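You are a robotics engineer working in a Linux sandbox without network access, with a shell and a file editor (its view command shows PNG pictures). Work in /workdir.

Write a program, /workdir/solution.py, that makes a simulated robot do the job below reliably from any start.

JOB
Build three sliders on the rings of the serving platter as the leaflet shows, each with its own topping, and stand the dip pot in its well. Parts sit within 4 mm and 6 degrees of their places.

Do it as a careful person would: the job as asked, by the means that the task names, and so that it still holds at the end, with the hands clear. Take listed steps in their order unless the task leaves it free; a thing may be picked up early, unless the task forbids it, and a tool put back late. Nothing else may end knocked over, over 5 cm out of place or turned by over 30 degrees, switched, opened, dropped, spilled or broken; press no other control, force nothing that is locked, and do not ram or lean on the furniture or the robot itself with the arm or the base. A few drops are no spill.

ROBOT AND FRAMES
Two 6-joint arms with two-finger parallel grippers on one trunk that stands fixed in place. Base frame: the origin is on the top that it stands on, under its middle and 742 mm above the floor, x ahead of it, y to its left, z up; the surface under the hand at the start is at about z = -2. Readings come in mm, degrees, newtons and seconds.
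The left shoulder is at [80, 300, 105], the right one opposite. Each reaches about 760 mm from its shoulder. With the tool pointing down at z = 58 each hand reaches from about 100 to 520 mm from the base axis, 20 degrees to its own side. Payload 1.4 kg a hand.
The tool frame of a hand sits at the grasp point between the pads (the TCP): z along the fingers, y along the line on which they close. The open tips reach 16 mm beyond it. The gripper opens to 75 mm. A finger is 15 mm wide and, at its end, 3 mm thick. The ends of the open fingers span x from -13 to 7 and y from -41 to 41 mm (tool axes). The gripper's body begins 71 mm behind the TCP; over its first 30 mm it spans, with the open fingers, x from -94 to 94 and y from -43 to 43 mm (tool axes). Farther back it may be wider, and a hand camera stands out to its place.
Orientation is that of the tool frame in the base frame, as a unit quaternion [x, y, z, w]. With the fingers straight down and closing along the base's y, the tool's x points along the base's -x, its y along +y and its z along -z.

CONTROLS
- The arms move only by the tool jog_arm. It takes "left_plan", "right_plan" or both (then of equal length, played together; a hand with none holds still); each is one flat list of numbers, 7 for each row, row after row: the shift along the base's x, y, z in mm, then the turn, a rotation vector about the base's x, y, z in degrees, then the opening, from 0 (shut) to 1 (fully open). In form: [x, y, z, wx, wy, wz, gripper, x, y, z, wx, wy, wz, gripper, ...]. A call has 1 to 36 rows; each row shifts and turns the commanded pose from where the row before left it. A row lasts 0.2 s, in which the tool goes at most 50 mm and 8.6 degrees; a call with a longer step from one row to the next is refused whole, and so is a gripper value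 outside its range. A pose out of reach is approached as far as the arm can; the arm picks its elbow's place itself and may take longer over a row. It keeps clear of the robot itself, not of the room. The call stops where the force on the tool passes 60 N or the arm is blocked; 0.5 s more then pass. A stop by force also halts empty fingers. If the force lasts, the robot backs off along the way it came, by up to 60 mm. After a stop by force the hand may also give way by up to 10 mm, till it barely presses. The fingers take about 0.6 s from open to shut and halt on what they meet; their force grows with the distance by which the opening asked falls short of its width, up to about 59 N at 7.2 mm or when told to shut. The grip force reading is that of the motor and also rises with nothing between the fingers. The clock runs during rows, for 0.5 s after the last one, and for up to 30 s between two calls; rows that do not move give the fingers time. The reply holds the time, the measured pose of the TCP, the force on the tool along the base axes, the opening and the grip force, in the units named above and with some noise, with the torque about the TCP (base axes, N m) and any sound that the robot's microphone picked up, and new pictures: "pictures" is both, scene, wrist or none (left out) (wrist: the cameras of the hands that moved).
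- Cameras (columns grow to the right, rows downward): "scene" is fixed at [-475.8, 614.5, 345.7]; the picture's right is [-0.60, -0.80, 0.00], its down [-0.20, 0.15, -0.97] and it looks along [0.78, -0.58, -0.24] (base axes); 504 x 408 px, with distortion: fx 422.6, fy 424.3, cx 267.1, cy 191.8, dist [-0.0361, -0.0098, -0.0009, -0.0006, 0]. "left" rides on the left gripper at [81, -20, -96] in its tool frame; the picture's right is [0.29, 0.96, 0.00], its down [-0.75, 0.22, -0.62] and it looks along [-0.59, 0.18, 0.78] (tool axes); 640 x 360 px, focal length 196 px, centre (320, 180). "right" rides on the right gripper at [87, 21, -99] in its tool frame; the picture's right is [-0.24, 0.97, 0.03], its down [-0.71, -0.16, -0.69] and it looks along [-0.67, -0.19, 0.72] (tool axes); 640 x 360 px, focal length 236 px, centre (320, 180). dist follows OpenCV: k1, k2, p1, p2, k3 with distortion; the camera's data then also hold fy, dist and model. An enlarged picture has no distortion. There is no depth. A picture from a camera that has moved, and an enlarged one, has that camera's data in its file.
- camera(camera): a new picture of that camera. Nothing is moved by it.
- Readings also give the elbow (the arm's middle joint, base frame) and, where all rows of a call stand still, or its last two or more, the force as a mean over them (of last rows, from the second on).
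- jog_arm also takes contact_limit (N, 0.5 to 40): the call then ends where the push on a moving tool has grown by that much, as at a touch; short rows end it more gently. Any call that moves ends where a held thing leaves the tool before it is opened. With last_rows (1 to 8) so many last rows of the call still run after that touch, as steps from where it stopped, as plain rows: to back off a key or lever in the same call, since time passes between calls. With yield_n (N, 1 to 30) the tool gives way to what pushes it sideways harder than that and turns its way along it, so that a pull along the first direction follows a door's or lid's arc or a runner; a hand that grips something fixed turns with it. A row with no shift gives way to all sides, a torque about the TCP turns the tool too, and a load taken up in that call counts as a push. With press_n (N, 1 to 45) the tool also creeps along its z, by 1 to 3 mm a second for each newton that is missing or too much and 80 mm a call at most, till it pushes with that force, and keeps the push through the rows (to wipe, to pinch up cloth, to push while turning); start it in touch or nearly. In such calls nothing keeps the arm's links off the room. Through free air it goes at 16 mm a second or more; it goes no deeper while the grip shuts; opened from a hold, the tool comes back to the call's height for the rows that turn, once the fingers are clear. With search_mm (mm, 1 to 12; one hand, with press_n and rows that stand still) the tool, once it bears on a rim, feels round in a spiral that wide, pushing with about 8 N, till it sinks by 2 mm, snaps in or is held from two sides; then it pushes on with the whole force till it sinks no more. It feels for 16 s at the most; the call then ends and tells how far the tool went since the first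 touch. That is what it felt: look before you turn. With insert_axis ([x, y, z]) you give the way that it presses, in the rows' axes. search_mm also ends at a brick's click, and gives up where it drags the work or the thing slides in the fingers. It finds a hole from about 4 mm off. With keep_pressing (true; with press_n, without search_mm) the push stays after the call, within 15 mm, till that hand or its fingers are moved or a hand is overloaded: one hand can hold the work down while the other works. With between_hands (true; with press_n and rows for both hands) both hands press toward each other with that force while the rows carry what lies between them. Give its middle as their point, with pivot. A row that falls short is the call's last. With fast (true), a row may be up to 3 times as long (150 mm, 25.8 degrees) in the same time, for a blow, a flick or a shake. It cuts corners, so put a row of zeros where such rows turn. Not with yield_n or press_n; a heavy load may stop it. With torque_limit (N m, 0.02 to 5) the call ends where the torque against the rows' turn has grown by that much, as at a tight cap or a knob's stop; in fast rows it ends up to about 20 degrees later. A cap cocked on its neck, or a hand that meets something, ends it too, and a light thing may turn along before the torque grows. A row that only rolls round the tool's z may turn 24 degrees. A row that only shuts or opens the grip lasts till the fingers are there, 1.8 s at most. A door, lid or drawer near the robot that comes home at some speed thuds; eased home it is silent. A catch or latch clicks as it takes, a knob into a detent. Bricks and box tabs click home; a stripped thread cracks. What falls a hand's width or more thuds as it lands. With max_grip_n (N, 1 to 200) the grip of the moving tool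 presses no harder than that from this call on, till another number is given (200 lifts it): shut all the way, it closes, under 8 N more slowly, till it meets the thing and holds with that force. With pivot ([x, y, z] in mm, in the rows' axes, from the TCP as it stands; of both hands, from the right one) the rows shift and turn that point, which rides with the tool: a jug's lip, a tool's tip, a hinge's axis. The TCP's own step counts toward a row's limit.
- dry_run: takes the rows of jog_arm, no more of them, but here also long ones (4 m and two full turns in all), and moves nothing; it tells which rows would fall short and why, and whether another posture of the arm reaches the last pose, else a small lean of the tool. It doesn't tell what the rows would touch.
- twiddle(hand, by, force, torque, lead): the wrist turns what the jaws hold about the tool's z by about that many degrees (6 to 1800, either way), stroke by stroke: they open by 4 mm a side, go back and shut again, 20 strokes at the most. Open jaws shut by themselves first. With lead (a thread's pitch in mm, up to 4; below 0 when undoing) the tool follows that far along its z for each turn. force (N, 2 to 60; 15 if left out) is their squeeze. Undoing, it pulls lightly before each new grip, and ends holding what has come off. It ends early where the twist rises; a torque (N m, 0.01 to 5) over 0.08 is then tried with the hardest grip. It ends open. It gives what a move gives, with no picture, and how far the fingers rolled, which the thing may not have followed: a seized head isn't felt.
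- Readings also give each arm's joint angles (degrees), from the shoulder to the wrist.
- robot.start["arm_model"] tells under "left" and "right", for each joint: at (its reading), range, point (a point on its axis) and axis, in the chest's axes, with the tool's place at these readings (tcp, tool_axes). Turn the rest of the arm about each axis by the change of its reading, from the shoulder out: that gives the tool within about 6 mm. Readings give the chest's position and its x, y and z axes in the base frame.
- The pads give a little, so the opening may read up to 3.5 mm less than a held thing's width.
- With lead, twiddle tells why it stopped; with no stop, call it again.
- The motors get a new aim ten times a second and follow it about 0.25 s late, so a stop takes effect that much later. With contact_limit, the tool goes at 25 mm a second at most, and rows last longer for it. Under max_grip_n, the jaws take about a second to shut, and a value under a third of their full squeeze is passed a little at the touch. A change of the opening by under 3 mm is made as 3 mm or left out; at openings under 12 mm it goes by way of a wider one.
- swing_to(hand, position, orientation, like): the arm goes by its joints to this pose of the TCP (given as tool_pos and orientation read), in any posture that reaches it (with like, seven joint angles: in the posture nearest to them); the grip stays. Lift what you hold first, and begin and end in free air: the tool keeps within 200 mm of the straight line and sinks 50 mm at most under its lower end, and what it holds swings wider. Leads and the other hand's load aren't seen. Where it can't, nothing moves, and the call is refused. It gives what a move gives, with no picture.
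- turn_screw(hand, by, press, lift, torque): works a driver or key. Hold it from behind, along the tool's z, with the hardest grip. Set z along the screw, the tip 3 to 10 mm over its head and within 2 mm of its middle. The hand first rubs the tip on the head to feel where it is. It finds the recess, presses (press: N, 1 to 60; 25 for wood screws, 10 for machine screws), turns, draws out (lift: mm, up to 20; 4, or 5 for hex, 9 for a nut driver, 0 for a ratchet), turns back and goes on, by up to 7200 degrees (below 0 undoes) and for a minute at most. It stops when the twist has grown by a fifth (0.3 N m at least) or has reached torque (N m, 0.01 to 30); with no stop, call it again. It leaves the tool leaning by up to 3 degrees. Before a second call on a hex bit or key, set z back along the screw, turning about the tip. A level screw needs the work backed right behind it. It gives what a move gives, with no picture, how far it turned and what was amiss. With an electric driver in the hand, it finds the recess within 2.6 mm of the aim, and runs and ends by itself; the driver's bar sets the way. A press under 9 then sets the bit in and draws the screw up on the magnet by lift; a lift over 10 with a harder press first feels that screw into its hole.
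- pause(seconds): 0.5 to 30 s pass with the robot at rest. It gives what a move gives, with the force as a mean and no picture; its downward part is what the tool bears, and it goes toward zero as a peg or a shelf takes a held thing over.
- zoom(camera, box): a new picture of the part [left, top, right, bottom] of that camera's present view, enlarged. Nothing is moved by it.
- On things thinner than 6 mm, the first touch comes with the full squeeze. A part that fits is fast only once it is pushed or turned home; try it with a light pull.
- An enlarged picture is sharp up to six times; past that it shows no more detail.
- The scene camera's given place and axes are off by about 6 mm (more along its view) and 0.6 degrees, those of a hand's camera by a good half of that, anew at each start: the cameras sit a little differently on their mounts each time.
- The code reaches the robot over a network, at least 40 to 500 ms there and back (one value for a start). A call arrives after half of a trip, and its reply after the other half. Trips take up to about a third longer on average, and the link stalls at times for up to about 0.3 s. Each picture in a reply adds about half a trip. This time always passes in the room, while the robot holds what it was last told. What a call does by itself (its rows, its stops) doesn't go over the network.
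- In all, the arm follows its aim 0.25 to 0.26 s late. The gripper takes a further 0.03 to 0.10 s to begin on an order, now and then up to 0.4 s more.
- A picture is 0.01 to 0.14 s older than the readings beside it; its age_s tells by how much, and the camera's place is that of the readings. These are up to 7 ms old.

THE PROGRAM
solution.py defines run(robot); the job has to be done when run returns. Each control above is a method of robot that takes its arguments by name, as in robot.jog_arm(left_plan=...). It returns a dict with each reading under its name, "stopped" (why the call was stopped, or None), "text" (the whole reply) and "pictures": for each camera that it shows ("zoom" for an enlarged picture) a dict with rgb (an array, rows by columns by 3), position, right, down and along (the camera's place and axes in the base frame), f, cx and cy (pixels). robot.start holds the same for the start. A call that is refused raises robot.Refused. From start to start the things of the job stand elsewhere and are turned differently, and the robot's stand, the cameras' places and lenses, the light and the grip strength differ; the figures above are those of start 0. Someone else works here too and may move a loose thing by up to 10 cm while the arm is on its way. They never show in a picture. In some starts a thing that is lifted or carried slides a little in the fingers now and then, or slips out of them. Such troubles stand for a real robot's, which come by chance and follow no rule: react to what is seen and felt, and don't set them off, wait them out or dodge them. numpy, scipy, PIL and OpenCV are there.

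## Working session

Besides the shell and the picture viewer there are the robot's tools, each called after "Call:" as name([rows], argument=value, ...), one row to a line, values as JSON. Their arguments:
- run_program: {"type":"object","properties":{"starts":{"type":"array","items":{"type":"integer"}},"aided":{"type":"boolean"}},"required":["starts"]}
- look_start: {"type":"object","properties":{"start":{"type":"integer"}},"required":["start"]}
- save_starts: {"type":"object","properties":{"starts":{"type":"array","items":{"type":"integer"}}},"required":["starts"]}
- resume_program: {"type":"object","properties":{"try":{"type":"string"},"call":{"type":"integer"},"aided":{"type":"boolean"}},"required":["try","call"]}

Start 0 reads:
time: 0.0
left_tool_pos: [399.2, 296.8, 131.6]
left_orientation: [-0.003, 1.0, -0.005, 0.004]
left_ft_force: [0.8, -0.3, -0.3]
left_wrist_torque: [-0.04, -0.05, -0.02]
left_grip_width: 75.1
left_gripper_force: 0.0
left_joint angles: [0.2, 24.9, 0.0, 72.6, 82.2, 89.5, 0.7]
left_elbow: [191.0, 298.9, 344.7]
right_tool_pos: [399.4, -296.7, 130.5]
right_orientation: [0.004, 1.0, 0.004, 0.004]
right_ft_force: [-0.9, 0.9, 0.0]
right_wrist_torque: [0.0, 0.01, 0.01]
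right_grip_width: 75.1
right_gripper_force: 0.1
right_joint angles: [0.2, 24.8, 0.0, 72.9, 81.8, 89.5, 0.7]
right_elbow: [191.0, -299.1, 344.9]
chest position: [0.1, -0.0, 104.9]
chest axes: [[1.0, 0.0, 0.0], [0.0, 1.0, 0.0], [0.0, 0.0, 1.0]]
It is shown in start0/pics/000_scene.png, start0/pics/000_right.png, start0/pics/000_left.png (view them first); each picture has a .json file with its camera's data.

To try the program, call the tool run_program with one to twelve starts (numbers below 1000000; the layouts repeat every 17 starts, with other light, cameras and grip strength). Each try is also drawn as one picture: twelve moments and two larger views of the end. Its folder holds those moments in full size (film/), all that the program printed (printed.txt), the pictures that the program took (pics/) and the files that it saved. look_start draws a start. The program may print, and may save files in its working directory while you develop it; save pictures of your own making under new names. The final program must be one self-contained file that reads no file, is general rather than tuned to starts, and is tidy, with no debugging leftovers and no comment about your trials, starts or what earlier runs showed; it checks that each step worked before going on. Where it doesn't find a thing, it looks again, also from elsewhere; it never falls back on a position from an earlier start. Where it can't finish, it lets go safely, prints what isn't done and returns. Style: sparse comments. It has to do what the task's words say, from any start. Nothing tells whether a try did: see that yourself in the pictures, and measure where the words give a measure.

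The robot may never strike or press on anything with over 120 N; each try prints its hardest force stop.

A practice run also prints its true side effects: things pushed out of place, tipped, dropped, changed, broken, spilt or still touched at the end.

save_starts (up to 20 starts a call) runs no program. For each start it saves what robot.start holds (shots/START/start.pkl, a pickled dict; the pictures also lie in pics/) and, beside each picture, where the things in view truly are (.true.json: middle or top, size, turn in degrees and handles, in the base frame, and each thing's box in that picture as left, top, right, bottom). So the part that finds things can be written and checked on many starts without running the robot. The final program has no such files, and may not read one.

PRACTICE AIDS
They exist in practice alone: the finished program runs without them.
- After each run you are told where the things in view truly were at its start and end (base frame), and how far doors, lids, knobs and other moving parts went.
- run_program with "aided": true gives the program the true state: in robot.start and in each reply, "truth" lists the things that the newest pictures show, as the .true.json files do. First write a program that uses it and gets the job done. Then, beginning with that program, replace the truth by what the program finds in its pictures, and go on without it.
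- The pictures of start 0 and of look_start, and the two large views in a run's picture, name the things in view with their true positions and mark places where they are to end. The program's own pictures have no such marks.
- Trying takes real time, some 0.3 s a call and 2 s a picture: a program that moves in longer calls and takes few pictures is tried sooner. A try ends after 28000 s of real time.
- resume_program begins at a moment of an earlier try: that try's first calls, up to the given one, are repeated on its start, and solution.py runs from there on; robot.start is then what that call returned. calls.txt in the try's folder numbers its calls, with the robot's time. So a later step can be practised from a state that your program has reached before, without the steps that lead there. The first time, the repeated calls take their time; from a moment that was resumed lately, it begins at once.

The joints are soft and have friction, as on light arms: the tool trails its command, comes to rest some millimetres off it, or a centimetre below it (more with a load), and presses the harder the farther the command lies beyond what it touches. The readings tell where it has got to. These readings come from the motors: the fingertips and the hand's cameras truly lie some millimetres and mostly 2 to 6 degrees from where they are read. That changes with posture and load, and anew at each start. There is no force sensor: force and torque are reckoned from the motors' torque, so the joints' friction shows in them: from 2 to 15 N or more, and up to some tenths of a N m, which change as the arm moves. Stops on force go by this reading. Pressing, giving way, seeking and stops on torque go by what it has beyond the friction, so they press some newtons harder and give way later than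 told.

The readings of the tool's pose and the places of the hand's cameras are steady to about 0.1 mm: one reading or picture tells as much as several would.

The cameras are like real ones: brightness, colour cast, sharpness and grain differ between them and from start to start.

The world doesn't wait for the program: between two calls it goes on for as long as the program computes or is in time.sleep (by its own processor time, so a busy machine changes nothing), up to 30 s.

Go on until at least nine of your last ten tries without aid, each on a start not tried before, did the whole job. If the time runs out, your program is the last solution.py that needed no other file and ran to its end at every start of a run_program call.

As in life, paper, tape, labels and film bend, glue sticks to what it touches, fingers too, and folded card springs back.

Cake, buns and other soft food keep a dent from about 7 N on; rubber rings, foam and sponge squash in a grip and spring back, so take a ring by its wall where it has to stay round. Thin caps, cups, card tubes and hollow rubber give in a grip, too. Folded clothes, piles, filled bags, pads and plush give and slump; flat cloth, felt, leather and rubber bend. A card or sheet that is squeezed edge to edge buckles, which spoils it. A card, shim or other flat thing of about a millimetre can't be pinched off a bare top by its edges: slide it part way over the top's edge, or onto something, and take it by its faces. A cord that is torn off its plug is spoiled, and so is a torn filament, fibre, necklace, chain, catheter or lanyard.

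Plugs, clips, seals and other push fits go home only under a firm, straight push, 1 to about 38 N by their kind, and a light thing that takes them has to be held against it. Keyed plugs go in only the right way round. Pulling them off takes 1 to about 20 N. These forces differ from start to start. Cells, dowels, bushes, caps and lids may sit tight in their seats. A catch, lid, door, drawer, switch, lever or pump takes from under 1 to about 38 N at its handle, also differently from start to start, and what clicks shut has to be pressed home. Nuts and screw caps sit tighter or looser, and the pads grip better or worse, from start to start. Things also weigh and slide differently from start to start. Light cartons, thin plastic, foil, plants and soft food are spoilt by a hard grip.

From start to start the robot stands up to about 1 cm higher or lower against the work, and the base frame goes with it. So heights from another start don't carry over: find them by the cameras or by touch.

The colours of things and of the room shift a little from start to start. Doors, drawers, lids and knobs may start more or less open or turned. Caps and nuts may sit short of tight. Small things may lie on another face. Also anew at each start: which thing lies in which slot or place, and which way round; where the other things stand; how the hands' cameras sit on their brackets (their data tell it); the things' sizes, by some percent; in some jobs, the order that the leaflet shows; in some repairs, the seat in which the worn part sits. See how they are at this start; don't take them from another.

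```bash
cd /workdir && ls -laR . | head -50 && cat start0/pics/*.json; nproc; free -g; python3 -V; pip list 2>/dev/null
```

```text
.:
total 16
drwxr-xr-x  4 agent agent 4096 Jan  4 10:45 .
drwxr-xr-x 22 root  root  4096 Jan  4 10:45 ..
drwxr-xr-x  2 agent agent 4096 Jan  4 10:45 pics
drwxr-xr-x  3 agent agent 4096 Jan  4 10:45 start0

./pics:
total 8
drwxr-xr-x 2 agent agent 4096 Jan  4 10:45 .
drwxr-xr-x 4 agent agent 4096 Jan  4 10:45 ..

./start0:
total 12
drwxr-xr-x 3 agent agent 4096 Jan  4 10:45 .
drwxr-xr-x 4 agent agent 4096 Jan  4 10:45 ..
drwxr-xr-x 2 agent agent 4096 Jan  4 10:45 pics

./start0/pics:
total 936
drwxr-xr-x 2 agent agent   4096 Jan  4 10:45 .
drwxr-xr-x 3 agent agent   4096 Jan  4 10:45 ..
-rw-r--r-- 1 agent agent    194 Jan  1  1970 000_left.json
-rw-r--r-- 1 agent agent 313056 Jan  1  1970 000_left.png
-rw-r--r-- 1 agent agent    197 Jan  1  1970 000_right.json
-rw-r--r-- 1 agent agent 318558 Jan  1  1970 000_right.png
-rw-r--r-- 1 agent agent    275 Jan  1  1970 000_scene.json
-rw-r--r-- 1 agent agent 299690 Jan  1  1970 000_scene.png
{"position": [318.9, 277.1, 226.7], "right": [-0.2944, 0.9557, -0.0088], "down": [0.7467, 0.2357, 0.6219], "along": [0.5964, 0.1766, -0.783], "f": 196.2, "cx": 320.0, "cy": 180.0, "age_s": 0.04}{"position": [312.2, -275.9, 226.7], "right": [0.2521, 0.9674, -0.0221], "down": [0.6997, -0.1665, 0.6948], "along": [0.6684, -0.1906, -0.719], "f": 235.8, "cx": 320.0, "cy": 180.0, "age_s": 0.017}{"position": [-475.8, 614.5, 345.7], "right": [-0.5969, -0.8023, 0.0], "down": [-0.1951, 0.1452, -0.97], "along": [0.7783, -0.5789, -0.2432], "f": 422.6, "cx": 267.1, "cy": 191.8, "fy": 424.3, "dist": [-0.0361, -0.0098, -0.0009, -0.0006, 0], "model": "radial", "age_s": 0.06}2
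               total        used        free      shared  buff/cache   available
Mem:               3           0           3           0           0           3
Swap:              0           0           0
Python 3.13.15
```

View /workdir/start0/pics/000_scene.png

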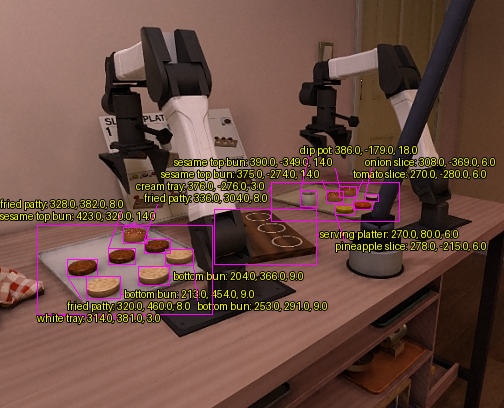

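View /workdir/start0/pics/000_right.png

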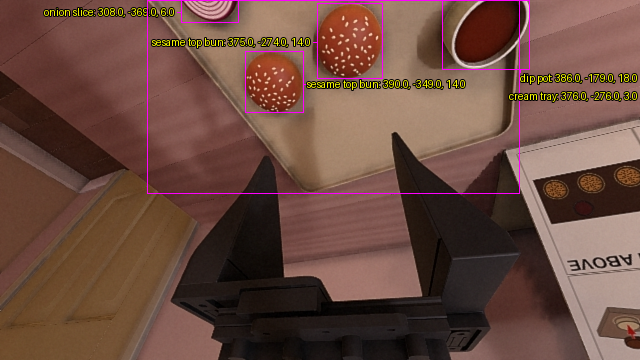

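View /workdir/start0/pics/000_left.png

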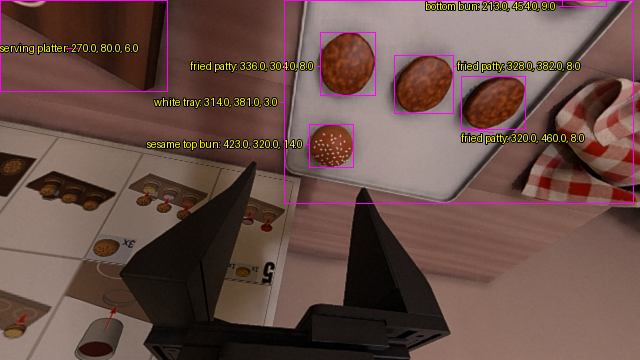

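Call:
save_starts(starts=[0,1,2,3,4,5,6,7,8,9,10,11,12,13,14,15,16])

```text
shots/0: start.pkl, pics/000_scene.true.json, pics/000_right.true.json, pics/000_left.true.json
shots/1: start.pkl, pics/000_scene.true.json, pics/000_right.true.json, pics/000_left.true.json
shots/2: start.pkl, pics/000_scene.true.json, pics/000_right.true.json, pics/000_left.true.json
shots/3: start.pkl, pics/000_scene.true.json, pics/000_right.true.json, pics/000_left.true.json
shots/4: start.pkl, pics/000_scene.true.json, pics/000_right.true.json, pics/000_left.true.json
shots/5: start.pkl, pics/000_scene.true.json, pics/000_right.true.json, pics/000_left.true.json
shots/6: start.pkl, pics/000_scene.true.json, pics/000_right.true.json, pics/000_left.true.json
shots/7: start.pkl, pics/000_scene.true.json, pics/000_right.true.json, pics/000_left.true.json
shots/8: start.pkl, pics/000_scene.true.json, pics/000_right.true.json, pics/000_left.true.json
shots/9: start.pkl, pics/000_scene.true.json, pics/000_right.true.json, pics/000_left.true.json
shots/10: start.pkl, pics/000_scene.true.json, pics/000_right.true.json, pics/000_left.true.json
shots/11: start.pkl, pics/000_scene.true.json, pics/000_right.true.json, pics/000_left.true.json
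shots/12: start.pkl, pics/000_scene.true.json, pics/000_right.true.json, pics/000_left.true.json
shots/13: start.pkl, pics/000_scene.true.json, pics/000_right.true.json, pics/000_left.true.json
shots/14: start.pkl, pics/000_scene.true.json, pics/000_right.true.json, pics/000_left.true.json
shots/15: start.pkl, pics/000_scene.true.json, pics/000_right.true.json, pics/000_left.true.json
shots/16: start.pkl, pics/000_scene.true.json, pics/000_right.true.json, pics/000_left.true.json
```

Call:
look_start(start=1)

```text
time: 0.0
left_tool_pos: [399.2, 296.0, 130.0]
left_orientation: [-0.004, 1.0, -0.005, 0.004]
left_ft_force: [-1.0, -0.2, 0.3]
left_wrist_torque: [0.01, -0.01, 0.01]
left_grip_width: 75.0
left_gripper_force: 0.1
left_joint angles: [0.3, 24.8, 0.0, 73.1, 81.7, 89.5, 0.8]
left_elbow: [190.8, 299.1, 345.0]
right_tool_pos: [399.6, -296.9, 130.9]
right_orientation: [0.004, 1.0, 0.004, 0.004]
right_ft_force: [-0.8, 0.7, -0.1]
right_wrist_torque: [-0.03, 0.0, -0.01]
right_grip_width: 75.0
right_gripper_force: 0.0
right_joint angles: [0.2, 24.9, 0.0, 72.8, 81.9, 89.5, 0.7]
right_elbow: [191.1, -299.9, 345.0]
chest position: [0.2, -0.0, 104.8]
chest axes: [[1.0, 0.0, 0.0], [0.0, 1.0, 0.0], [0.0, 0.0, 1.0]]
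pictures: runs/002_start1/pics/000_scene.png, runs/002_start1/pics/000_right.png, runs/002_start1/pics/000_left.png
```

```bash
cd /workdir && ls shots/0 shots/0/pics; cat shots/0/pics/000_scene.true.json; echo; python3 -c "
import pickle
s=pickle.load(open('shots/0/start.pkl','rb'))
for k,v in s.items():
    if k=='pictures':
        for c,p in v.items(): print(c,{a:(b if a!='rgb' else b.shape) for a,b in p.items()})
    else: print(k,repr(v))
"; python3 -c "import cv2,scipy,numpy,PIL;print(cv2.__version__,scipy.__version__,numpy.__version__,PIL.__version__)"; python3 -c "import matplotlib"
```

```text
shots/0:
pics
start.pkl

shots/0/pics:
000_left.json
000_left.png
000_left.true.json
000_right.json
000_right.png
000_right.true.json
000_scene.json
000_scene.png
000_scene.true.json
{"time_s": 0.0, "things": [{"name": "serving platter", "centre": [270.0, 80.0, 6.0], "size": [279.0, 149.0, 17.0], "yaw": -17.0, "tilt": 0, "foot_top_z": [-2.0, 14.0], "box": [214, 209, 316, 264]}, {"name": "bottom bun", "centre": [213.0, 454.0, 9.0], "size": [54.0, 54.0, 15.0], "yaw": -145.0, "tilt": 0, "foot_top_z": [1.0, 16.0], "box": [86, 276, 120, 298]}, {"name": "fried patty", "centre": [320.0, 460.0, 8.0], "size": [52.0, 51.0, 13.0], "yaw": -84.0, "tilt": 0, "foot_top_z": [1.0, 14.0], "box": [67, 259, 97, 276]}, {"name": "tomato slice", "centre": [270.0, -280.0, 6.0], "size": [48.0, 47.0, 9.0], "yaw": 22.0, "tilt": 0, "foot_top_z": [1.0, 11.0], "box": [353, 201, 372, 209]}, {"name": "sesame top bun", "centre": [423.0, 320.0, 14.0], "size": [54.0, 54.0, 26.0], "yaw": 149.0, "tilt": 0, "foot_top_z": [1.0, 27.0], "box": [123, 227, 147, 243]}, {"name": "bottom bun", "centre": [204.0, 366.0, 9.0], "size": [54.0, 54.0, 15.0], "yaw": 16.0, "tilt": 0, "foot_top_z": [1.0, 16.0], "box": [138,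 266, 169, 285]}, {"name": "fried patty", "centre": [328.0, 382.0, 8.0], "size": [52.0, 51.0, 13.0], "yaw": -34.0, "tilt": 0, "foot_top_z": [1.0, 14.0], "box": [108, 248, 135, 264]}, {"name": "onion slice", "centre": [308.0, -369.0, 6.0], "size": [47.0, 45.0, 9.0], "yaw": -29.0, "tilt": 0, "foot_top_z": [1.0, 11.0], "box": [365, 194, 378, 201]}, {"name": "sesame top bun", "centre": [375.0, -274.0, 14.0], "size": [54.0, 54.0, 26.0], "yaw": -150.0, "tilt": 0, "foot_top_z": [1.0, 27.0], "box": [326, 191, 343, 202]}, {"name": "bottom bun", "centre": [253.0, 291.0, 9.0], "size": [54.0, 54.0, 15.0], "yaw": 72.0, "tilt": 0, "foot_top_z": [1.0, 16.0], "box": [165, 249, 193, 265]}, {"name": "fried patty", "centre": [336.0, 304.0, 8.0], "size": [52.0, 51.0, 13.0], "yaw": 16.0, "tilt": 0, "foot_top_z": [1.0, 14.0], "box": [144, 239, 170, 253]}, {"name": "pineapple slice", "centre": [278.0, -215.0, 6.0], "size": [51.0, 50.0, 10.0], "yaw": 21.0, "tilt": 0, "foot_top_z": [1.0, 12.0], "box": [335, 205, 354, 214]}, {"name": "sesame top bun", "centre": [390.0, -349.0, 14.0], "size": [54.0, 54.0, 26.0], "yaw": -59.0, "tilt": 0, "foot_top_z": [1.0, 27.0], "box": [339, 186, 356, 197]}, {"name": "dip pot", "centre": [386.0, -179.0, 18.0], "size": [48.0, 47.0, 33.0], "yaw": -52.0, "tilt": 0, "foot_top_z": [1.0, 35.0], "box": [300, 191, 317, 206]}, {"name": "cream tray", "centre": [376.0, -276.0, 3.0], "size": [253.0, 309.0, 11.0], "yaw": -79.0, "tilt": 0, "foot_top_z": [-2.0, 9.0], "box": [271, 182, 399, 221]}, {"name": "white tray", "centre": [314.0, 381.0, 3.0], "size": [253.0, 309.0, 11.0], "yaw": -84.0, "tilt": 0, "foot_top_z": [-2.0, 9.0], "box": [37, 225, 212, 314]}]}
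stopped None
text 'time: 0.0\nleft_tool_pos: [399.2, 296.8, 131.6]\nleft_orientation: [-0.003, 1.0, -0.005, 0.004]\nleft_ft_force: [0.8, -0.3, -0.3]\nleft_wrist_torque: [-0.04, -0.05, -0.02]\nleft_grip_width: 75.1\nleft_gripper_force: 0.0\nleft_joint angles: [0.2, 24.9, 0.0, 72.6, 82.2, 89.5, 0.7]\nleft_elbow: [191.0, 298.9, 344.7]\nright_tool_pos: [399.4, -296.7, 130.5]\nright_orientation: [0.004, 1.0, 0.004, 0.004]\nright_ft_force: [-0.9, 0.9, 0.0]\nright_wrist_torque: [0.0, 0.01, 0.01]\nright_grip_width: 75.1\nright_gripper_force: 0.1\nright_joint angles: [0.2, 24.8, 0.0, 72.9, 81.8, 89.5, 0.7]\nright_elbow: [191.0, -299.1, 344.9]\nchest position: [0.1, -0.0, 104.9]\nchest axes: [[1.0, 0.0, 0.0], [0.0, 1.0, 0.0], [0.0, 0.0, 1.0]]'
time 0.0
left_tool_pos [399.2, 296.8, 131.6]
left_orientation [-0.003, 1.0, -0.005, 0.004]
left_ft_force [0.8, -0.3, -0.3]
left_wrist_torque [-0.04, -0.05, -0.02]
left_grip_width 75.1
left_gripper_force 0.0
left_joint angles [0.2, 24.9, 0.0, 72.6, 82.2, 89.5, 0.7]
left_elbow [191.0, 298.9, 344.7]
right_tool_pos [399.4, -296.7, 130.5]
right_orientation [0.004, 1.0, 0.004, 0.004]
right_ft_force [-0.9, 0.9, 0.0]
right_wrist_torque [0.0, 0.01, 0.01]
right_grip_width 75.1
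right_gripper_force 0.1
right_joint angles [0.2, 24.8, 0.0, 72.9, 81.8, 89.5, 0.7]
right_elbow [191.0, -299.1, 344.9]
chest position [0.1, -0.0, 104.9]
chest axes [[1.0, 0.0, 0.0], [0.0, 1.0, 0.0], [0.0, 0.0, 1.0]]
scene {'position': array([-475.8,  614.5,  345.7]), 'right': array([-0.5969, -0.8023,  0.    ]), 'down': array([-0.1951,  0.1452, -0.97  ]), 'along': array([ 0.7783, -0.5789, -0.2432]), 'f': 422.6, 'cx': 267.1, 'cy': 191.8, 'fy': 424.3, 'dist': array([-0.0361, -0.0098, -0.0009, -0.0006,  0.    ]), 'model': 'radial', 'age_s': 0.06, 'rgb': (408, 504, 3)}
right {'position': array([ 312.2, -275.9,  226.7]), 'right': array([ 0.2521,  0.9674, -0.0221]), 'down': array([ 0.6997, -0.1665,  0.6948]), 'along': array([ 0.6684, -0.1906, -0.719 ]), 'f': 235.8, 'cx': 320.0, 'cy': 180.0, 'age_s': 0.017, 'rgb': (360, 640, 3)}
left {'position': array([318.9, 277.1, 226.7]), 'right': array([-0.2944,  0.9557, -0.0088]), 'down': array([0.7467, 0.2357, 0.6219]), 'along': array([ 0.5964,  0.1766, -0.783 ]), 'f': 196.2, 'cx': 320.0, 'cy': 180.0, 'age_s': 0.04, 'rgb': (360, 640, 3)}
arm_model {'left': {'at': [0.24, 24.86, 0.0, 72.61, 82.17, 89.49, 0.65], 'range': [[-148.0, 173.0], [-88.0, 118.0], [0.0, 0.0], [2.0, 175.0], [-88.0, 88.0], [2.0, 178.0], [-118.0, 118.0]], 'point': [[60.0, 300.0, -40.9], [80.0, 299.9, 0.0], [80.0, 299.9, 0.0], [191.0, 299.4, 239.6], [441.7, 298.4, 267.2], [481.7, 298.2, 193.5], [442.4, 298.1, 157.9]], 'axis': [[0.0, 0.0, -1.0], [0.0042, 1.0, 0.0], [0.0, 0.0, 0.0], [0.0042, 1.0, 0.0], [0.0042, 1.0, 0.0], [1.0, -0.0042, 0.0063], [-0.0063, 0.0089, 0.9999]], 'slides': [False, False, False, False, False, False, False], 'tcp': [399.2, 296.6, 26.7], 'tool_axes': [[-1.0, -0.0072, -0.0062], [-0.0071, 0.9999, -0.009], [0.0063, -0.0089, -0.9999]]}, 'right': {'at': [0.22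, 24.82, 0.0, 72.94, 81.82, 89.52, 0.69], 'range': [[-148.0, 173.0], [-88.0, 118.0], [0.0, 0.0], [2.0, 175.0], [-88.0, 88.0], [2.0, 178.0], [-118.0, 118.0]], 'point': [[60.0, -300.0, -40.9], [80.0, -299.9, 0.0], [80.0, -299.9, 0.0], [190.8, -299.5, 239.7], [441.7, -298.5, 266.0], [481.7, -298.4, 192.3], [442.5, -298.2, 156.7]], 'axis': [[0.0, 0.0, 1.0], [-0.0038, 1.0, 0.0], [0.0, 0.0, 0.0], [-0.0038, 1.0, 0.0], [-0.0038, 1.0, 0.0], [-1.0, -0.0038, -0.0073], [0.0073, 0.0084, -0.9999]], 'slides': [False, False, False, False, False, False, False], 'tcp': [399.4, -296.8, 25.4], 'tool_axes': [[-0.9999, 0.0083, -0.0072], [0.0082, 0.9999, 0.0084], [0.0073, 0.0084, -0.9999]]}}
4.12.0 1.16.1 2.3.5 12.3.0Traceback (most recent call last):
  File "<string>", line 1, in <module>
    import matplotlib
ModuleNotFoundError: No module named 'matplotlib'
```

```bash
cd /workdir && mkdir -p dev && cat > dev/mont.py <<'E'
import sys,cv2,numpy as np
def mont(ims,cols,scale=1,labels=None):
    h=max(i.shape[0] for i in ims);w=max(i.shape[1] for i in ims)
    rows=(len(ims)+cols-1)//cols
    o=np.zeros((rows*h,cols*w,3),np.uint8)
    for k,i in enumerate(ims):
        r,c=divmod(k,cols);o[r*h:r*h+i.shape[0],c*w:c*w+i.shape[1]]=i
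        if labels: cv2.putText(o,str(labels[k]),(c*w+4,r*h+18),0,0.6,(0,255,255),2)
    if scale!=1:o=cv2.resize(o,None,fx=scale,fy=scale,interpolation=cv2.INTER_AREA if scale<1 else cv2.INTER_CUBIC)
    return o
if __name__=='__main__':
    out,cols,sc=sys.argv[1],int(sys.argv[2]),float(sys.argv[3])
    fs=sys.argv[4:]
    cv2.imwrite(out,mont([cv2.imread(f) for f in fs],cols,sc,[f[-32:-4] for f in fs]))
E
python3 dev/mont.py dev/m1.png 3 1 shots/{0,1,2,3,4,5,6,7,8}/pics/000_scene.png; python3 dev/mont.py dev/m2.png 3 1 shots/{9,10,11,12,13,14,15,16}/pics/000_scene.png
```

```text
(no output)
```

View /workdir/dev/m1.png

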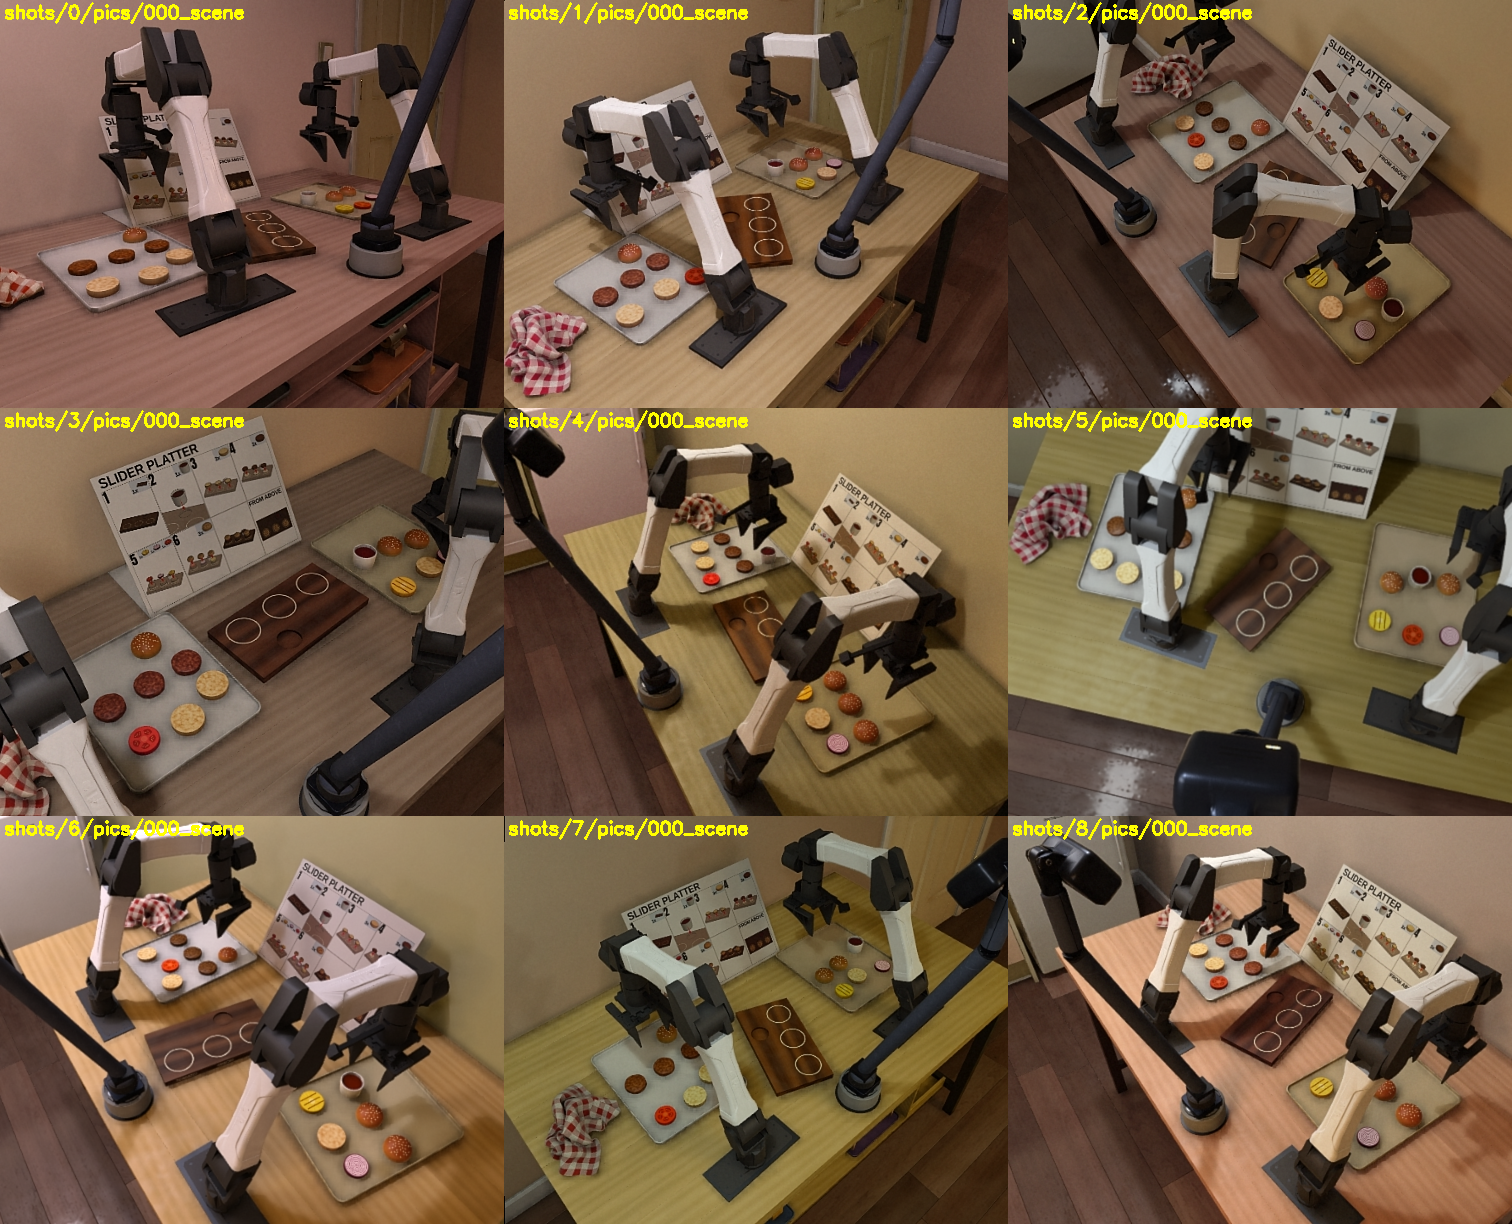

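View /workdir/dev/m2.png

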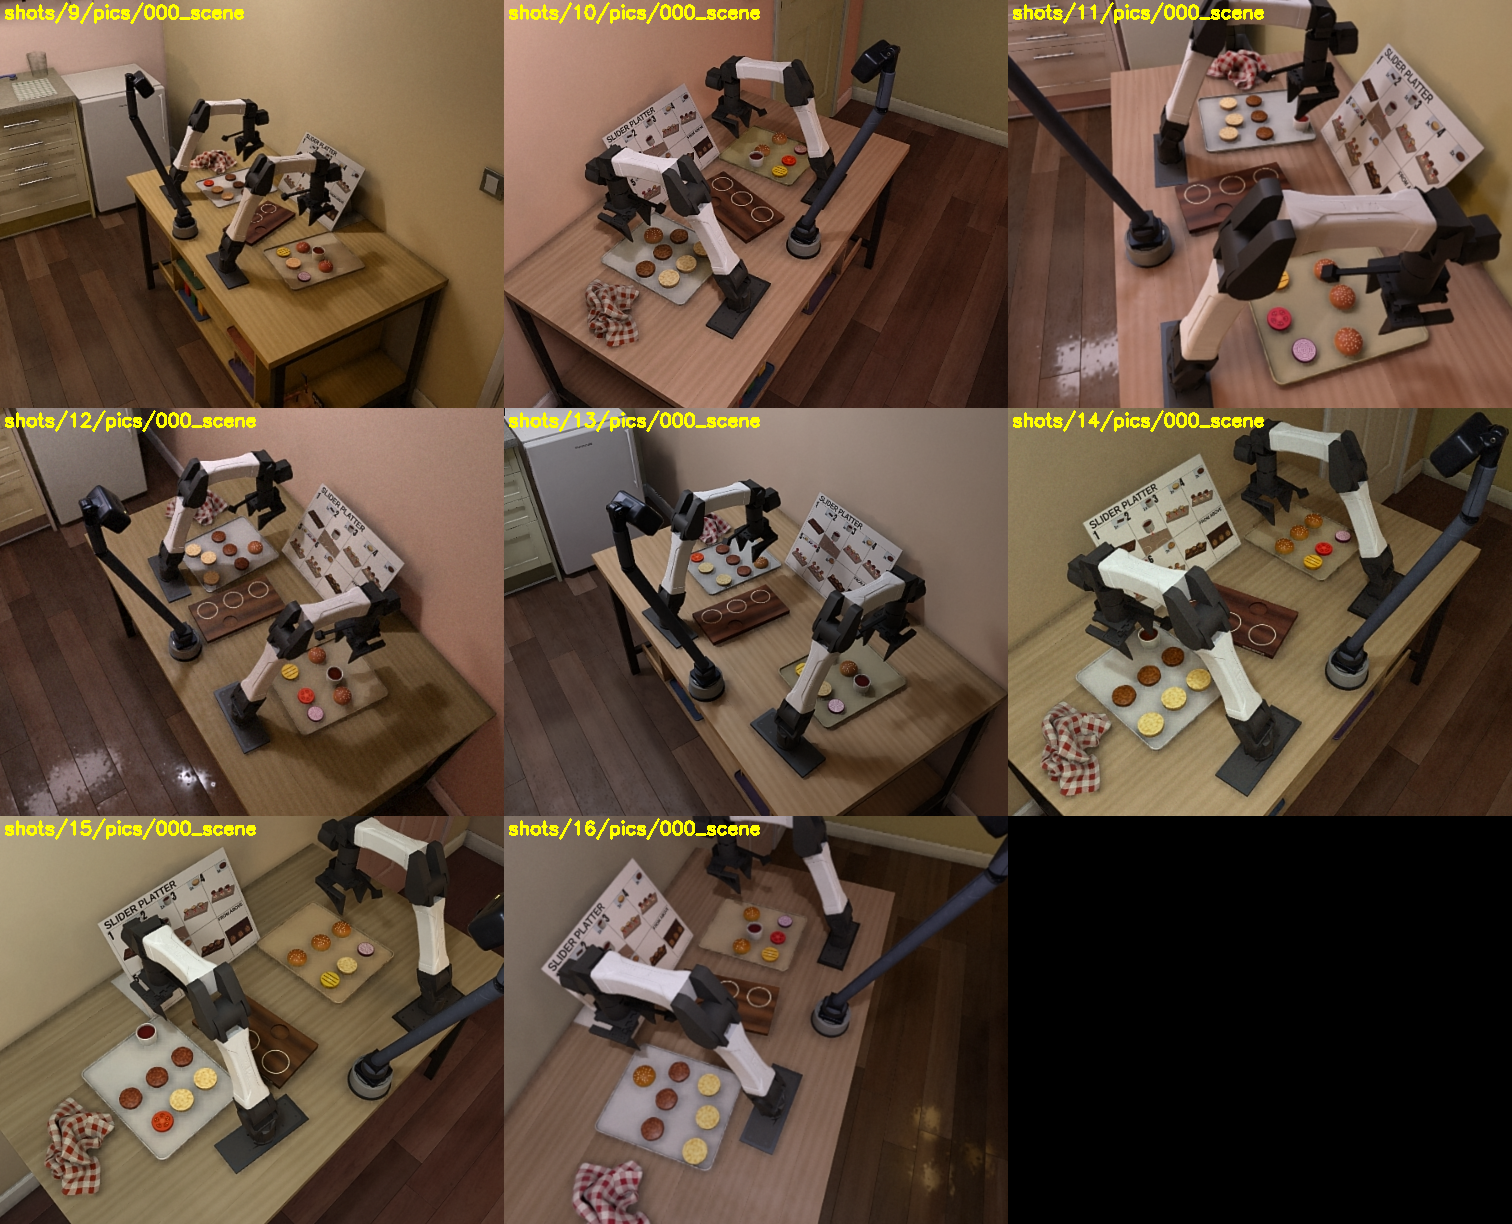

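```bash
cd /workdir && cat > dev/truth.py <<'E'
import json,glob
def truth(s):
    T={}
    for f in glob.glob(f'shots/{s}/pics/*.true.json'):
        for t in json.load(open(f))['things']:
            T[(t['name'],tuple(t.get('centre',t.get('top'))))]=t
    return sorted(T.values(),key=lambda t:t['name'])
if __name__=='__main__':
  for s in range(17):
    T=truth(s)
    print(s,'; '.join(f"{t['name'].split()[0][:4]} {t['centre'][0]:.0f},{t['centre'][1]:.0f}"+(f" yaw{t['yaw']:.0f} {t['size']} z{t['foot_top_z']}" if t['name'].startswith('serv') else '') for t in T))
  import collections,numpy as np
  D=collections.defaultdict(list)
  for s in range(17):
    for t in truth(s): D[t['name']].append(t['size']+t['foot_top_z'])
  for k,v in D.items(): print(k,len(v),np.min(v,0),np.max(v,0),np.mean(v,0).round(1))
  print(set(k for s in range(17) for t in truth(s) for k in t))
E
python3 dev/truth.py
```

```text
0 bott 213,454; bott 204,366; bott 253,291; crea 376,-276; dip 386,-179; frie 320,460; frie 328,382; frie 336,304; onio 308,-369; pine 278,-215; serv 270,80 yaw-17 [279.0, 149.0, 17.0] z[-2.0, 14.0]; sesa 423,320; sesa 375,-274; sesa 390,-349; toma 270,-280; whit 314,381
1 bott 255,424; bott 253,317; bott 237,-343; crea 341,-341; dip 372,-265; frie 345,416; frie 344,337; frie 342,259; onio 254,-417; pine 260,-259; serv 251,17 yaw-44 [305.0, 163.0, 18.0] z[-7.0, 11.0]; sesa 419,279; sesa 337,-340; sesa 338,-428; toma 233,242; whit 330,338
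2 bott 278,200; bott 249,-494; bott 245,46; crea 365,-496; dip 357,-586; frie 358,218; frie 361,134; frie 363,51; napk 335,400; onio 278,-582; pine 273,-415; serv 297,-193 yaw-155 [291.0, 155.0, 17.0] z[-6.0, 11.0]; sesa 357,-422; sesa 372,-520; sesa 450,56; toma 272,129
3 bott 262,-552; bott 265,96; bott 300,19; crea 348,-538; dip 373,-454; frie 375,190; frie 376,108; frie 376,26; napk 351,369; onio 263,-622; pine 258,-459; serv 344,-207 yaw95 [308.0, 164.0, 18.0] z[-1.0, 18.0]; sesa 349,-613; sesa 371,-542; sesa 463,64; toma 279,175
4 bott 316,468; bott 295,385; bott 285,-253; crea 378,-250; dip 480,321; frie 398,478; frie 398,398; frie 398,318; onio 290,-327; pine 295,-167; serv 303,52 yaw85 [295.0, 157.0, 18.0] z[-1.0, 17.0]; sesa 386,-179; sesa 377,-252; sesa 364,-332; toma 283,313; whit 383,398
5 bott 187,523; bott 173,448; bott 190,341; crea 352,-237; dip 384,-224; frie 280,526; frie 290,442; frie 300,359; onio 271,-330; pine 254,-163; serv 248,113 yaw-25 [286.0, 152.0, 17.0] z[-1.0, 16.0]; sesa 409,385; sesa 356,-166; sesa 396,-298; slid 572,159; toma 246,-246
6 bott 249,431; bott 307,-324; bott 255,278; crea 405,-328; dip 422,-256; frie 361,443; frie 365,361; frie 368,278; onio 307,-398; pine 328,-235; serv 242,42 yaw-8 [298.0, 159.0, 18.0] z[-4.0, 14.0]; sesa 448,296; sesa 410,-330; sesa 402,-419; toma 284,350; whit 350,360
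7 bott 262,-320; bott 263,294; bott 291,223; crea 332,-336; dip 351,-419; frie 395,375; frie 389,292; frie 384,209; onio 238,-413; pine 249,-247; serv 236,23 yaw-22 [288.0, 154.0, 17.0] z[-3.0, 14.0]; sesa 331,-253; sesa 473,220; sesa 337,-325; toma 273,376; whit 375,293
8 bott 326,503; bott 324,415; crea 335,-212; dip 359,-150; frie 419,497; frie 411,413; frie 403,330; onio 238,-287; pine 254,-121; serv 332,128 yaw16 [303.0, 162.0, 18.0] z[-3.0, 16.0]; sesa 362,-221; sesa 494,366; sesa 352,-307; slid 625,76; toma 288,345; whit 396,415
9 bott 297,-393; bott 252,244; bott 271,170; crea 385,-395; dip 410,-392; frie 358,329; frie 363,247; frie 368,165; onio 295,-475; pine 298,-311; serv 312,-80 yaw-157 [299.0, 160.0, 18.0] z[-8.0, 10.0]; sesa 384,-320; sesa 458,211; sesa 399,-462; toma 241,327; whit 348,246
10 bott 281,330; bott 270,258; bott 261,179; crea 320,-377; dip 339,-296; frie 366,334; frie 362,252; frie 359,170; onio 229,-455; pine 236,-291; serv 286,-49 yaw-19 [320.0, 171.0, 19.0] z[-8.0, 12.0]; sesa 432,209; sesa 353,-370; sesa 333,-475; toma 237,-369; whit 348,252
11 bott 250,505; bott 257,419; bott 231,357; crea 361,-206; dip 448,367; frie 332,509; frie 333,428; frie 334,346; onio 282,-296; pine 265,-134; serv 216,120 yaw-170 [280.0, 149.0, 17.0] z[-2.0, 15.0]; sesa 375,-132; sesa 389,-201; sesa 371,-295; toma 250,-224; whit 319,427
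12 bott 182,366; bott 218,307; bott 190,217; crea 347,-312; dip 375,-311; frie 295,389; frie 306,311; frie 316,232; onio 262,-392; pine 261,-233; serv 219,63 yaw-179 [298.0, 159.0, 18.0] z[-10.0, 8.0]; sesa 369,-219; sesa 366,-377; sesa 395,280; toma 266,-328; whit 292,309
13 bott 255,-236; bott 322,453; bott 332,355; crea 341,-238; dip 355,-303; frie 442,510; frie 433,430; frie 423,350; onio 244,-306; pine 266,-147; serv 274,179 yaw171 [297.0, 158.0, 18.0] z[-9.0, 9.0]; sesa 361,-152; sesa 376,-232; sesa 503,346; toma 337,532; whit 419,432
14 bott 297,397; bott 300,312; bott 286,236; crea 356,-386; dip 471,210; frie 406,374; frie 397,295; frie 387,215; onio 263,-457; pine 279,-298; serv 344,14 yaw-171 [313.0, 167.0, 19.0] z[-7.0, 12.0]; sesa 388,-308; sesa 385,-391; sesa 379,-469; toma 283,-370; whit 382,297
15 bott 240,404; bott 304,-212; bott 253,324; crea 397,-210; dip 450,372; frie 323,500; frie 333,417; frie 344,334; onio 318,-304; pine 297,-138; serv 285,145 yaw-168 [303.0, 162.0, 18.0] z[-5.0, 13.0]; sesa 418,-119; sesa 420,-215; sesa 422,-302; toma 224,471; whit 318,415
16 bott 185,473; bott 193,391; bott 228,315; crea 335,-228; dip 327,-216; frie 304,469; frie 311,391; frie 317,313; onio 255,-310; pine 247,-154; serv 307,63 yaw9 [303.0, 161.0, 18.0] z[-7.0, 12.0]; sesa 345,-149; sesa 396,359; sesa 373,-296; toma 251,-232; whit 297,390Traceback (most recent call last):
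  File "/workdir/dev/truth.py", line 15, in <module>
    for t in truth(s): D[t['name']].append(t['size']+t['foot_top_z'])
                                           ~^^^^^^^^
KeyError: 'size'
```

```bash
cd /workdir && python3 - <<'E'
import sys; sys.path.insert(0,'dev')
from truth import truth
import collections,numpy as np
D=collections.defaultdict(list)
for s in range(17):
    for t in truth(s):
        if 'size' in t: D[t['name']].append(t['size']+t['foot_top_z'])
        if 'size' not in t or t['name'][:4] in('slid','napk'): print(s,t)
for k,v in D.items(): print(k,len(v),np.min(v,0),np.max(v,0),np.mean(v,0).round(1))
for s in range(17):
    print(s,{t['name'][:6]:t.get('size') for t in truth(s)})
E
python3 dev/mont.py dev/m1.png 1 2.5 runs/002_start1/pics/000_scene.png
```

```text
2 {'name': 'napkin', 'centre': [335.0, 400.0, 19.0], 'corners': [[211.0, 411.0, 2.0], [355.0, 289.0, 2.0], [459.0, 361.0, -4.0], [332.0, 472.0, 26.0]], 'top_z': 70.0, 'own_corners': [[370.0, 447.0, -6.0], [211.0, 411.0, 2.0], [369.0, 332.0, 30.0], [459.0, 361.0, -4.0]], 'lies_open': 0.21, 'box': [307, 0, 555, 146]}
3 {'name': 'napkin', 'centre': [351.0, 369.0, 25.0], 'corners': [[227.0, 385.0, 8.0], [367.0, 258.0, 8.0], [473.0, 325.0, 2.0], [352.0, 441.0, 32.0]], 'top_z': 75.0, 'own_corners': [[388.0, 415.0, 0.0], [227.0, 385.0, 8.0], [383.0, 299.0, 35.0], [473.0, 325.0, 2.0]], 'lies_open': 0.21, 'box': [291, 0, 556, 142]}
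5 {'name': 'slider platter leaflet', 'centre': [572.0, 159.0, 132.0], 'size': [420.0, 193.0, 265.0], 'yaw': -83.0, 'tilt': 0, 'foot_top_z': [-1.0, 265.0], 'box': [0, 157, 363, 360]}
8 {'name': 'slider platter leaflet', 'centre': [625.0, 76.0, 130.0], 'size': [420.0, 193.0, 265.0], 'yaw': -96.0, 'tilt': 0, 'foot_top_z': [-3.0, 263.0], 'box': [0, 189, 297, 360]}
bottom bun 50 [54. 54. 15. -6. 10.] [62. 62. 17.  3. 20.] [57.6 57.6 15.9 -1.  14.9]
cream tray 17 [251. 307.  11. -10.   2.] [270. 330.  12.  -1.  11.] [261.6 319.8  11.6  -4.9   6.9]
dip pot 17 [48. 47. 33. -6. 30.] [55. 54. 38.  3. 40.] [51.6 50.3 35.8 -1.  34.9]
fried patty 51 [52. 51. 13. -6.  8.] [60. 58. 15.  3. 18.] [55.6 54.1 13.9 -1.  13. ]
onion slice 17 [47. 45.  9. -6.  4.] [53. 52. 11.  3. 14.] [49.6 48.3  9.9 -1.1  9.1]
pineapple slice 17 [51. 50. 10. -6.  5.] [59. 57. 12.  3. 15.] [54.6 53.2 10.9 -1.  10.1]
serving platter 17 [279. 149.  17. -10.   8.] [320. 171.  19.  -1.  18.] [298.  158.9  17.8  -4.9  13.1]
sesame top bun 51 [54. 54. 26. -6. 22.] [62. 62. 30.  3. 32.] [57.6 57.6 27.8 -1.  26.8]
tomato slice 17 [48. 47.  9. -6.  4.] [55. 54. 11.  3. 14.] [51.6 50.3  9.9 -1.   9.1]
white tray 14 [251. 307.  11. -10.   2.] [269. 329.  12.  -1.  11.] [260.4 318.4  11.5  -5.4   6.4]
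slider platter leaflet 2 [420. 193. 265.  -3. 263.] [420. 193. 265.  -1. 265.] [420. 193. 265.  -2. 264.]
0 {'bottom': [54.0, 54.0, 15.0], 'cream ': [253.0, 309.0, 11.0], 'dip po': [48.0, 47.0, 33.0], 'fried ': [52.0, 51.0, 13.0], 'onion ': [47.0, 45.0, 9.0], 'pineap': [51.0, 50.0, 10.0], 'servin': [279.0, 149.0, 17.0], 'sesame': [54.0, 54.0, 26.0], 'tomato': [48.0, 47.0, 9.0], 'white ': [253.0, 309.0, 11.0]}
1 {'bottom': [59.0, 59.0, 16.0], 'cream ': [253.0, 310.0, 11.0], 'dip po': [53.0, 52.0, 37.0], 'fried ': [57.0, 55.0, 14.0], 'onion ': [51.0, 50.0, 10.0], 'pineap': [56.0, 54.0, 11.0], 'servin': [305.0, 163.0, 18.0], 'sesame': [59.0, 59.0, 28.0], 'tomato': [53.0, 52.0, 10.0], 'white ': [253.0, 310.0, 11.0]}
2 {'bottom': [56.0, 56.0, 16.0], 'cream ': [269.0, 328.0, 12.0], 'dip po': [50.0, 49.0, 35.0], 'fried ': [54.0, 53.0, 14.0], 'napkin': None, 'onion ': [48.0, 47.0, 10.0], 'pineap': [53.0, 52.0, 11.0], 'servin': [291.0, 155.0, 17.0], 'sesame': [56.0, 56.0, 27.0], 'tomato': [50.0, 49.0, 10.0]}
3 {'bottom': [59.0, 59.0, 16.0], 'cream ': [263.0, 321.0, 12.0], 'dip po': [53.0, 52.0, 37.0], 'fried ': [57.0, 56.0, 14.0], 'napkin': None, 'onion ': [51.0, 50.0, 10.0], 'pineap': [56.0, 55.0, 11.0], 'servin': [308.0, 164.0, 18.0], 'sesame': [59.0, 59.0, 29.0], 'tomato': [53.0, 52.0, 10.0]}
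4 {'bottom': [57.0, 57.0, 16.0], 'cream ': [257.0, 314.0, 11.0], 'dip po': [51.0, 50.0, 35.0], 'fried ': [55.0, 54.0, 14.0], 'onion ': [49.0, 48.0, 10.0], 'pineap': [54.0, 53.0, 11.0], 'servin': [295.0, 157.0, 18.0], 'sesame': [57.0, 57.0, 27.0], 'tomato': [51.0, 50.0, 10.0], 'white ': [257.0, 314.0, 11.0]}
5 {'bottom': [55.0, 55.0, 15.0], 'cream ': [270.0, 330.0, 12.0], 'dip po': [50.0, 48.0, 34.0], 'fried ': [53.0, 52.0, 13.0], 'onion ': [48.0, 46.0, 10.0], 'pineap': [52.0, 51.0, 10.0], 'servin': [286.0, 152.0, 17.0], 'sesame': [55.0, 55.0, 27.0], 'slider': [420.0, 193.0, 265.0], 'tomato': [50.0, 48.0, 10.0]}
6 {'bottom': [58.0, 58.0, 16.0], 'cream ': [266.0, 325.0, 12.0], 'dip po': [52.0, 50.0, 36.0], 'fried ': [56.0, 54.0, 14.0], 'onion ': [50.0, 48.0, 10.0], 'pineap': [55.0, 53.0, 11.0], 'servin': [298.0, 159.0, 18.0], 'sesame': [58.0, 58.0, 28.0], 'tomato': [52.0, 50.0, 10.0], 'white ': [266.0, 325.0, 12.0]}
7 {'bottom': [56.0, 56.0, 15.0], 'cream ': [268.0, 328.0, 12.0], 'dip po': [50.0, 49.0, 35.0], 'fried ': [54.0, 52.0, 13.0], 'onion ': [48.0, 47.0, 10.0], 'pineap': [53.0, 52.0, 11.0], 'servin': [288.0, 154.0, 17.0], 'sesame': [56.0, 56.0, 27.0], 'tomato': [50.0, 49.0, 10.0], 'white ': [268.0, 328.0, 12.0]}
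8 {'bottom': [59.0, 59.0, 16.0], 'cream ': [269.0, 329.0, 12.0], 'dip po': [53.0, 51.0, 36.0], 'fried ': [57.0, 55.0, 14.0], 'onion ': [51.0, 49.0, 10.0], 'pineap': [56.0, 54.0, 11.0], 'servin': [303.0, 162.0, 18.0], 'sesame': [59.0, 59.0, 28.0], 'slider': [420.0, 193.0, 265.0], 'tomato': [53.0, 51.0, 10.0], 'white ': [269.0, 329.0, 12.0]}
9 {'bottom': [58.0, 58.0, 16.0], 'cream ': [264.0, 323.0, 12.0], 'dip po': [52.0, 51.0, 36.0], 'fried ': [56.0, 54.0, 14.0], 'onion ': [50.0, 49.0, 10.0], 'pineap': [55.0, 53.0, 11.0], 'servin': [299.0, 160.0, 18.0], 'sesame': [58.0, 58.0, 28.0], 'tomato': [52.0, 51.0, 10.0], 'white ': [264.0, 323.0, 12.0]}
10 {'bottom': [62.0, 62.0, 17.0], 'cream ': [264.0, 322.0, 12.0], 'dip po': [55.0, 54.0, 38.0], 'fried ': [60.0, 58.0, 15.0], 'onion ': [53.0, 52.0, 11.0], 'pineap': [59.0, 57.0, 12.0], 'servin': [320.0, 171.0, 19.0], 'sesame': [62.0, 62.0, 30.0], 'tomato': [55.0, 54.0, 11.0], 'white ': [264.0, 322.0, 12.0]}
11 {'bottom': [54.0, 54.0, 15.0], 'cream ': [262.0, 321.0, 12.0], 'dip po': [49.0, 47.0, 34.0], 'fried ': [52.0, 51.0, 13.0], 'onion ': [47.0, 45.0, 9.0], 'pineap': [51.0, 50.0, 10.0], 'servin': [280.0, 149.0, 17.0], 'sesame': [54.0, 54.0, 26.0], 'tomato': [49.0, 47.0, 9.0], 'white ': [262.0, 321.0, 12.0]}
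12 {'bottom': [58.0, 58.0, 16.0], 'cream ': [255.0, 311.0, 11.0], 'dip po': [52.0, 50.0, 36.0], 'fried ': [56.0, 54.0, 14.0], 'onion ': [50.0, 48.0, 10.0], 'pineap': [55.0, 53.0, 11.0], 'servin': [298.0, 159.0, 18.0], 'sesame': [58.0, 58.0, 28.0], 'tomato': [52.0, 50.0, 10.0], 'white ': [255.0, 311.0, 11.0]}
13 {'bottom': [57.0, 57.0, 16.0], 'cream ': [258.0, 315.0, 11.0], 'dip po': [51.0, 50.0, 36.0], 'fried ': [55.0, 54.0, 14.0], 'onion ': [49.0, 48.0, 10.0], 'pineap': [54.0, 53.0, 11.0], 'servin': [297.0, 158.0, 18.0], 'sesame': [57.0, 57.0, 28.0], 'tomato': [51.0, 50.0, 10.0], 'white ': [258.0, 315.0, 11.0]}
14 {'bottom': [60.0, 60.0, 17.0], 'cream ': [257.0, 314.0, 11.0], 'dip po': [54.0, 53.0, 38.0], 'fried ': [58.0, 57.0, 15.0], 'onion ': [52.0, 51.0, 10.0], 'pineap': [57.0, 56.0, 11.0], 'servin': [313.0, 167.0, 19.0], 'sesame': [60.0, 60.0, 29.0], 'tomato': [54.0, 53.0, 10.0], 'white ': [257.0, 314.0, 11.0]}
15 {'bottom': [59.0, 59.0, 16.0], 'cream ': [269.0, 329.0, 12.0], 'dip po': [52.0, 51.0, 36.0], 'fried ': [57.0, 55.0, 14.0], 'onion ': [50.0, 49.0, 10.0], 'pineap': [56.0, 54.0, 11.0], 'servin': [303.0, 162.0, 18.0], 'sesame': [59.0, 59.0, 28.0], 'tomato': [52.0, 51.0, 10.0], 'white ': [269.0, 329.0, 12.0]}
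16 {'bottom': [59.0, 59.0, 16.0], 'cream ': [251.0, 307.0, 11.0], 'dip po': [52.0, 51.0, 36.0], 'fried ': [56.0, 55.0, 14.0], 'onion ': [50.0, 49.0, 10.0], 'pineap': [55.0, 54.0, 11.0], 'servin': [303.0, 161.0, 18.0], 'sesame': [59.0, 59.0, 28.0], 'tomato': [52.0, 51.0, 10.0], 'white ': [251.0, 307.0, 11.0]}
```

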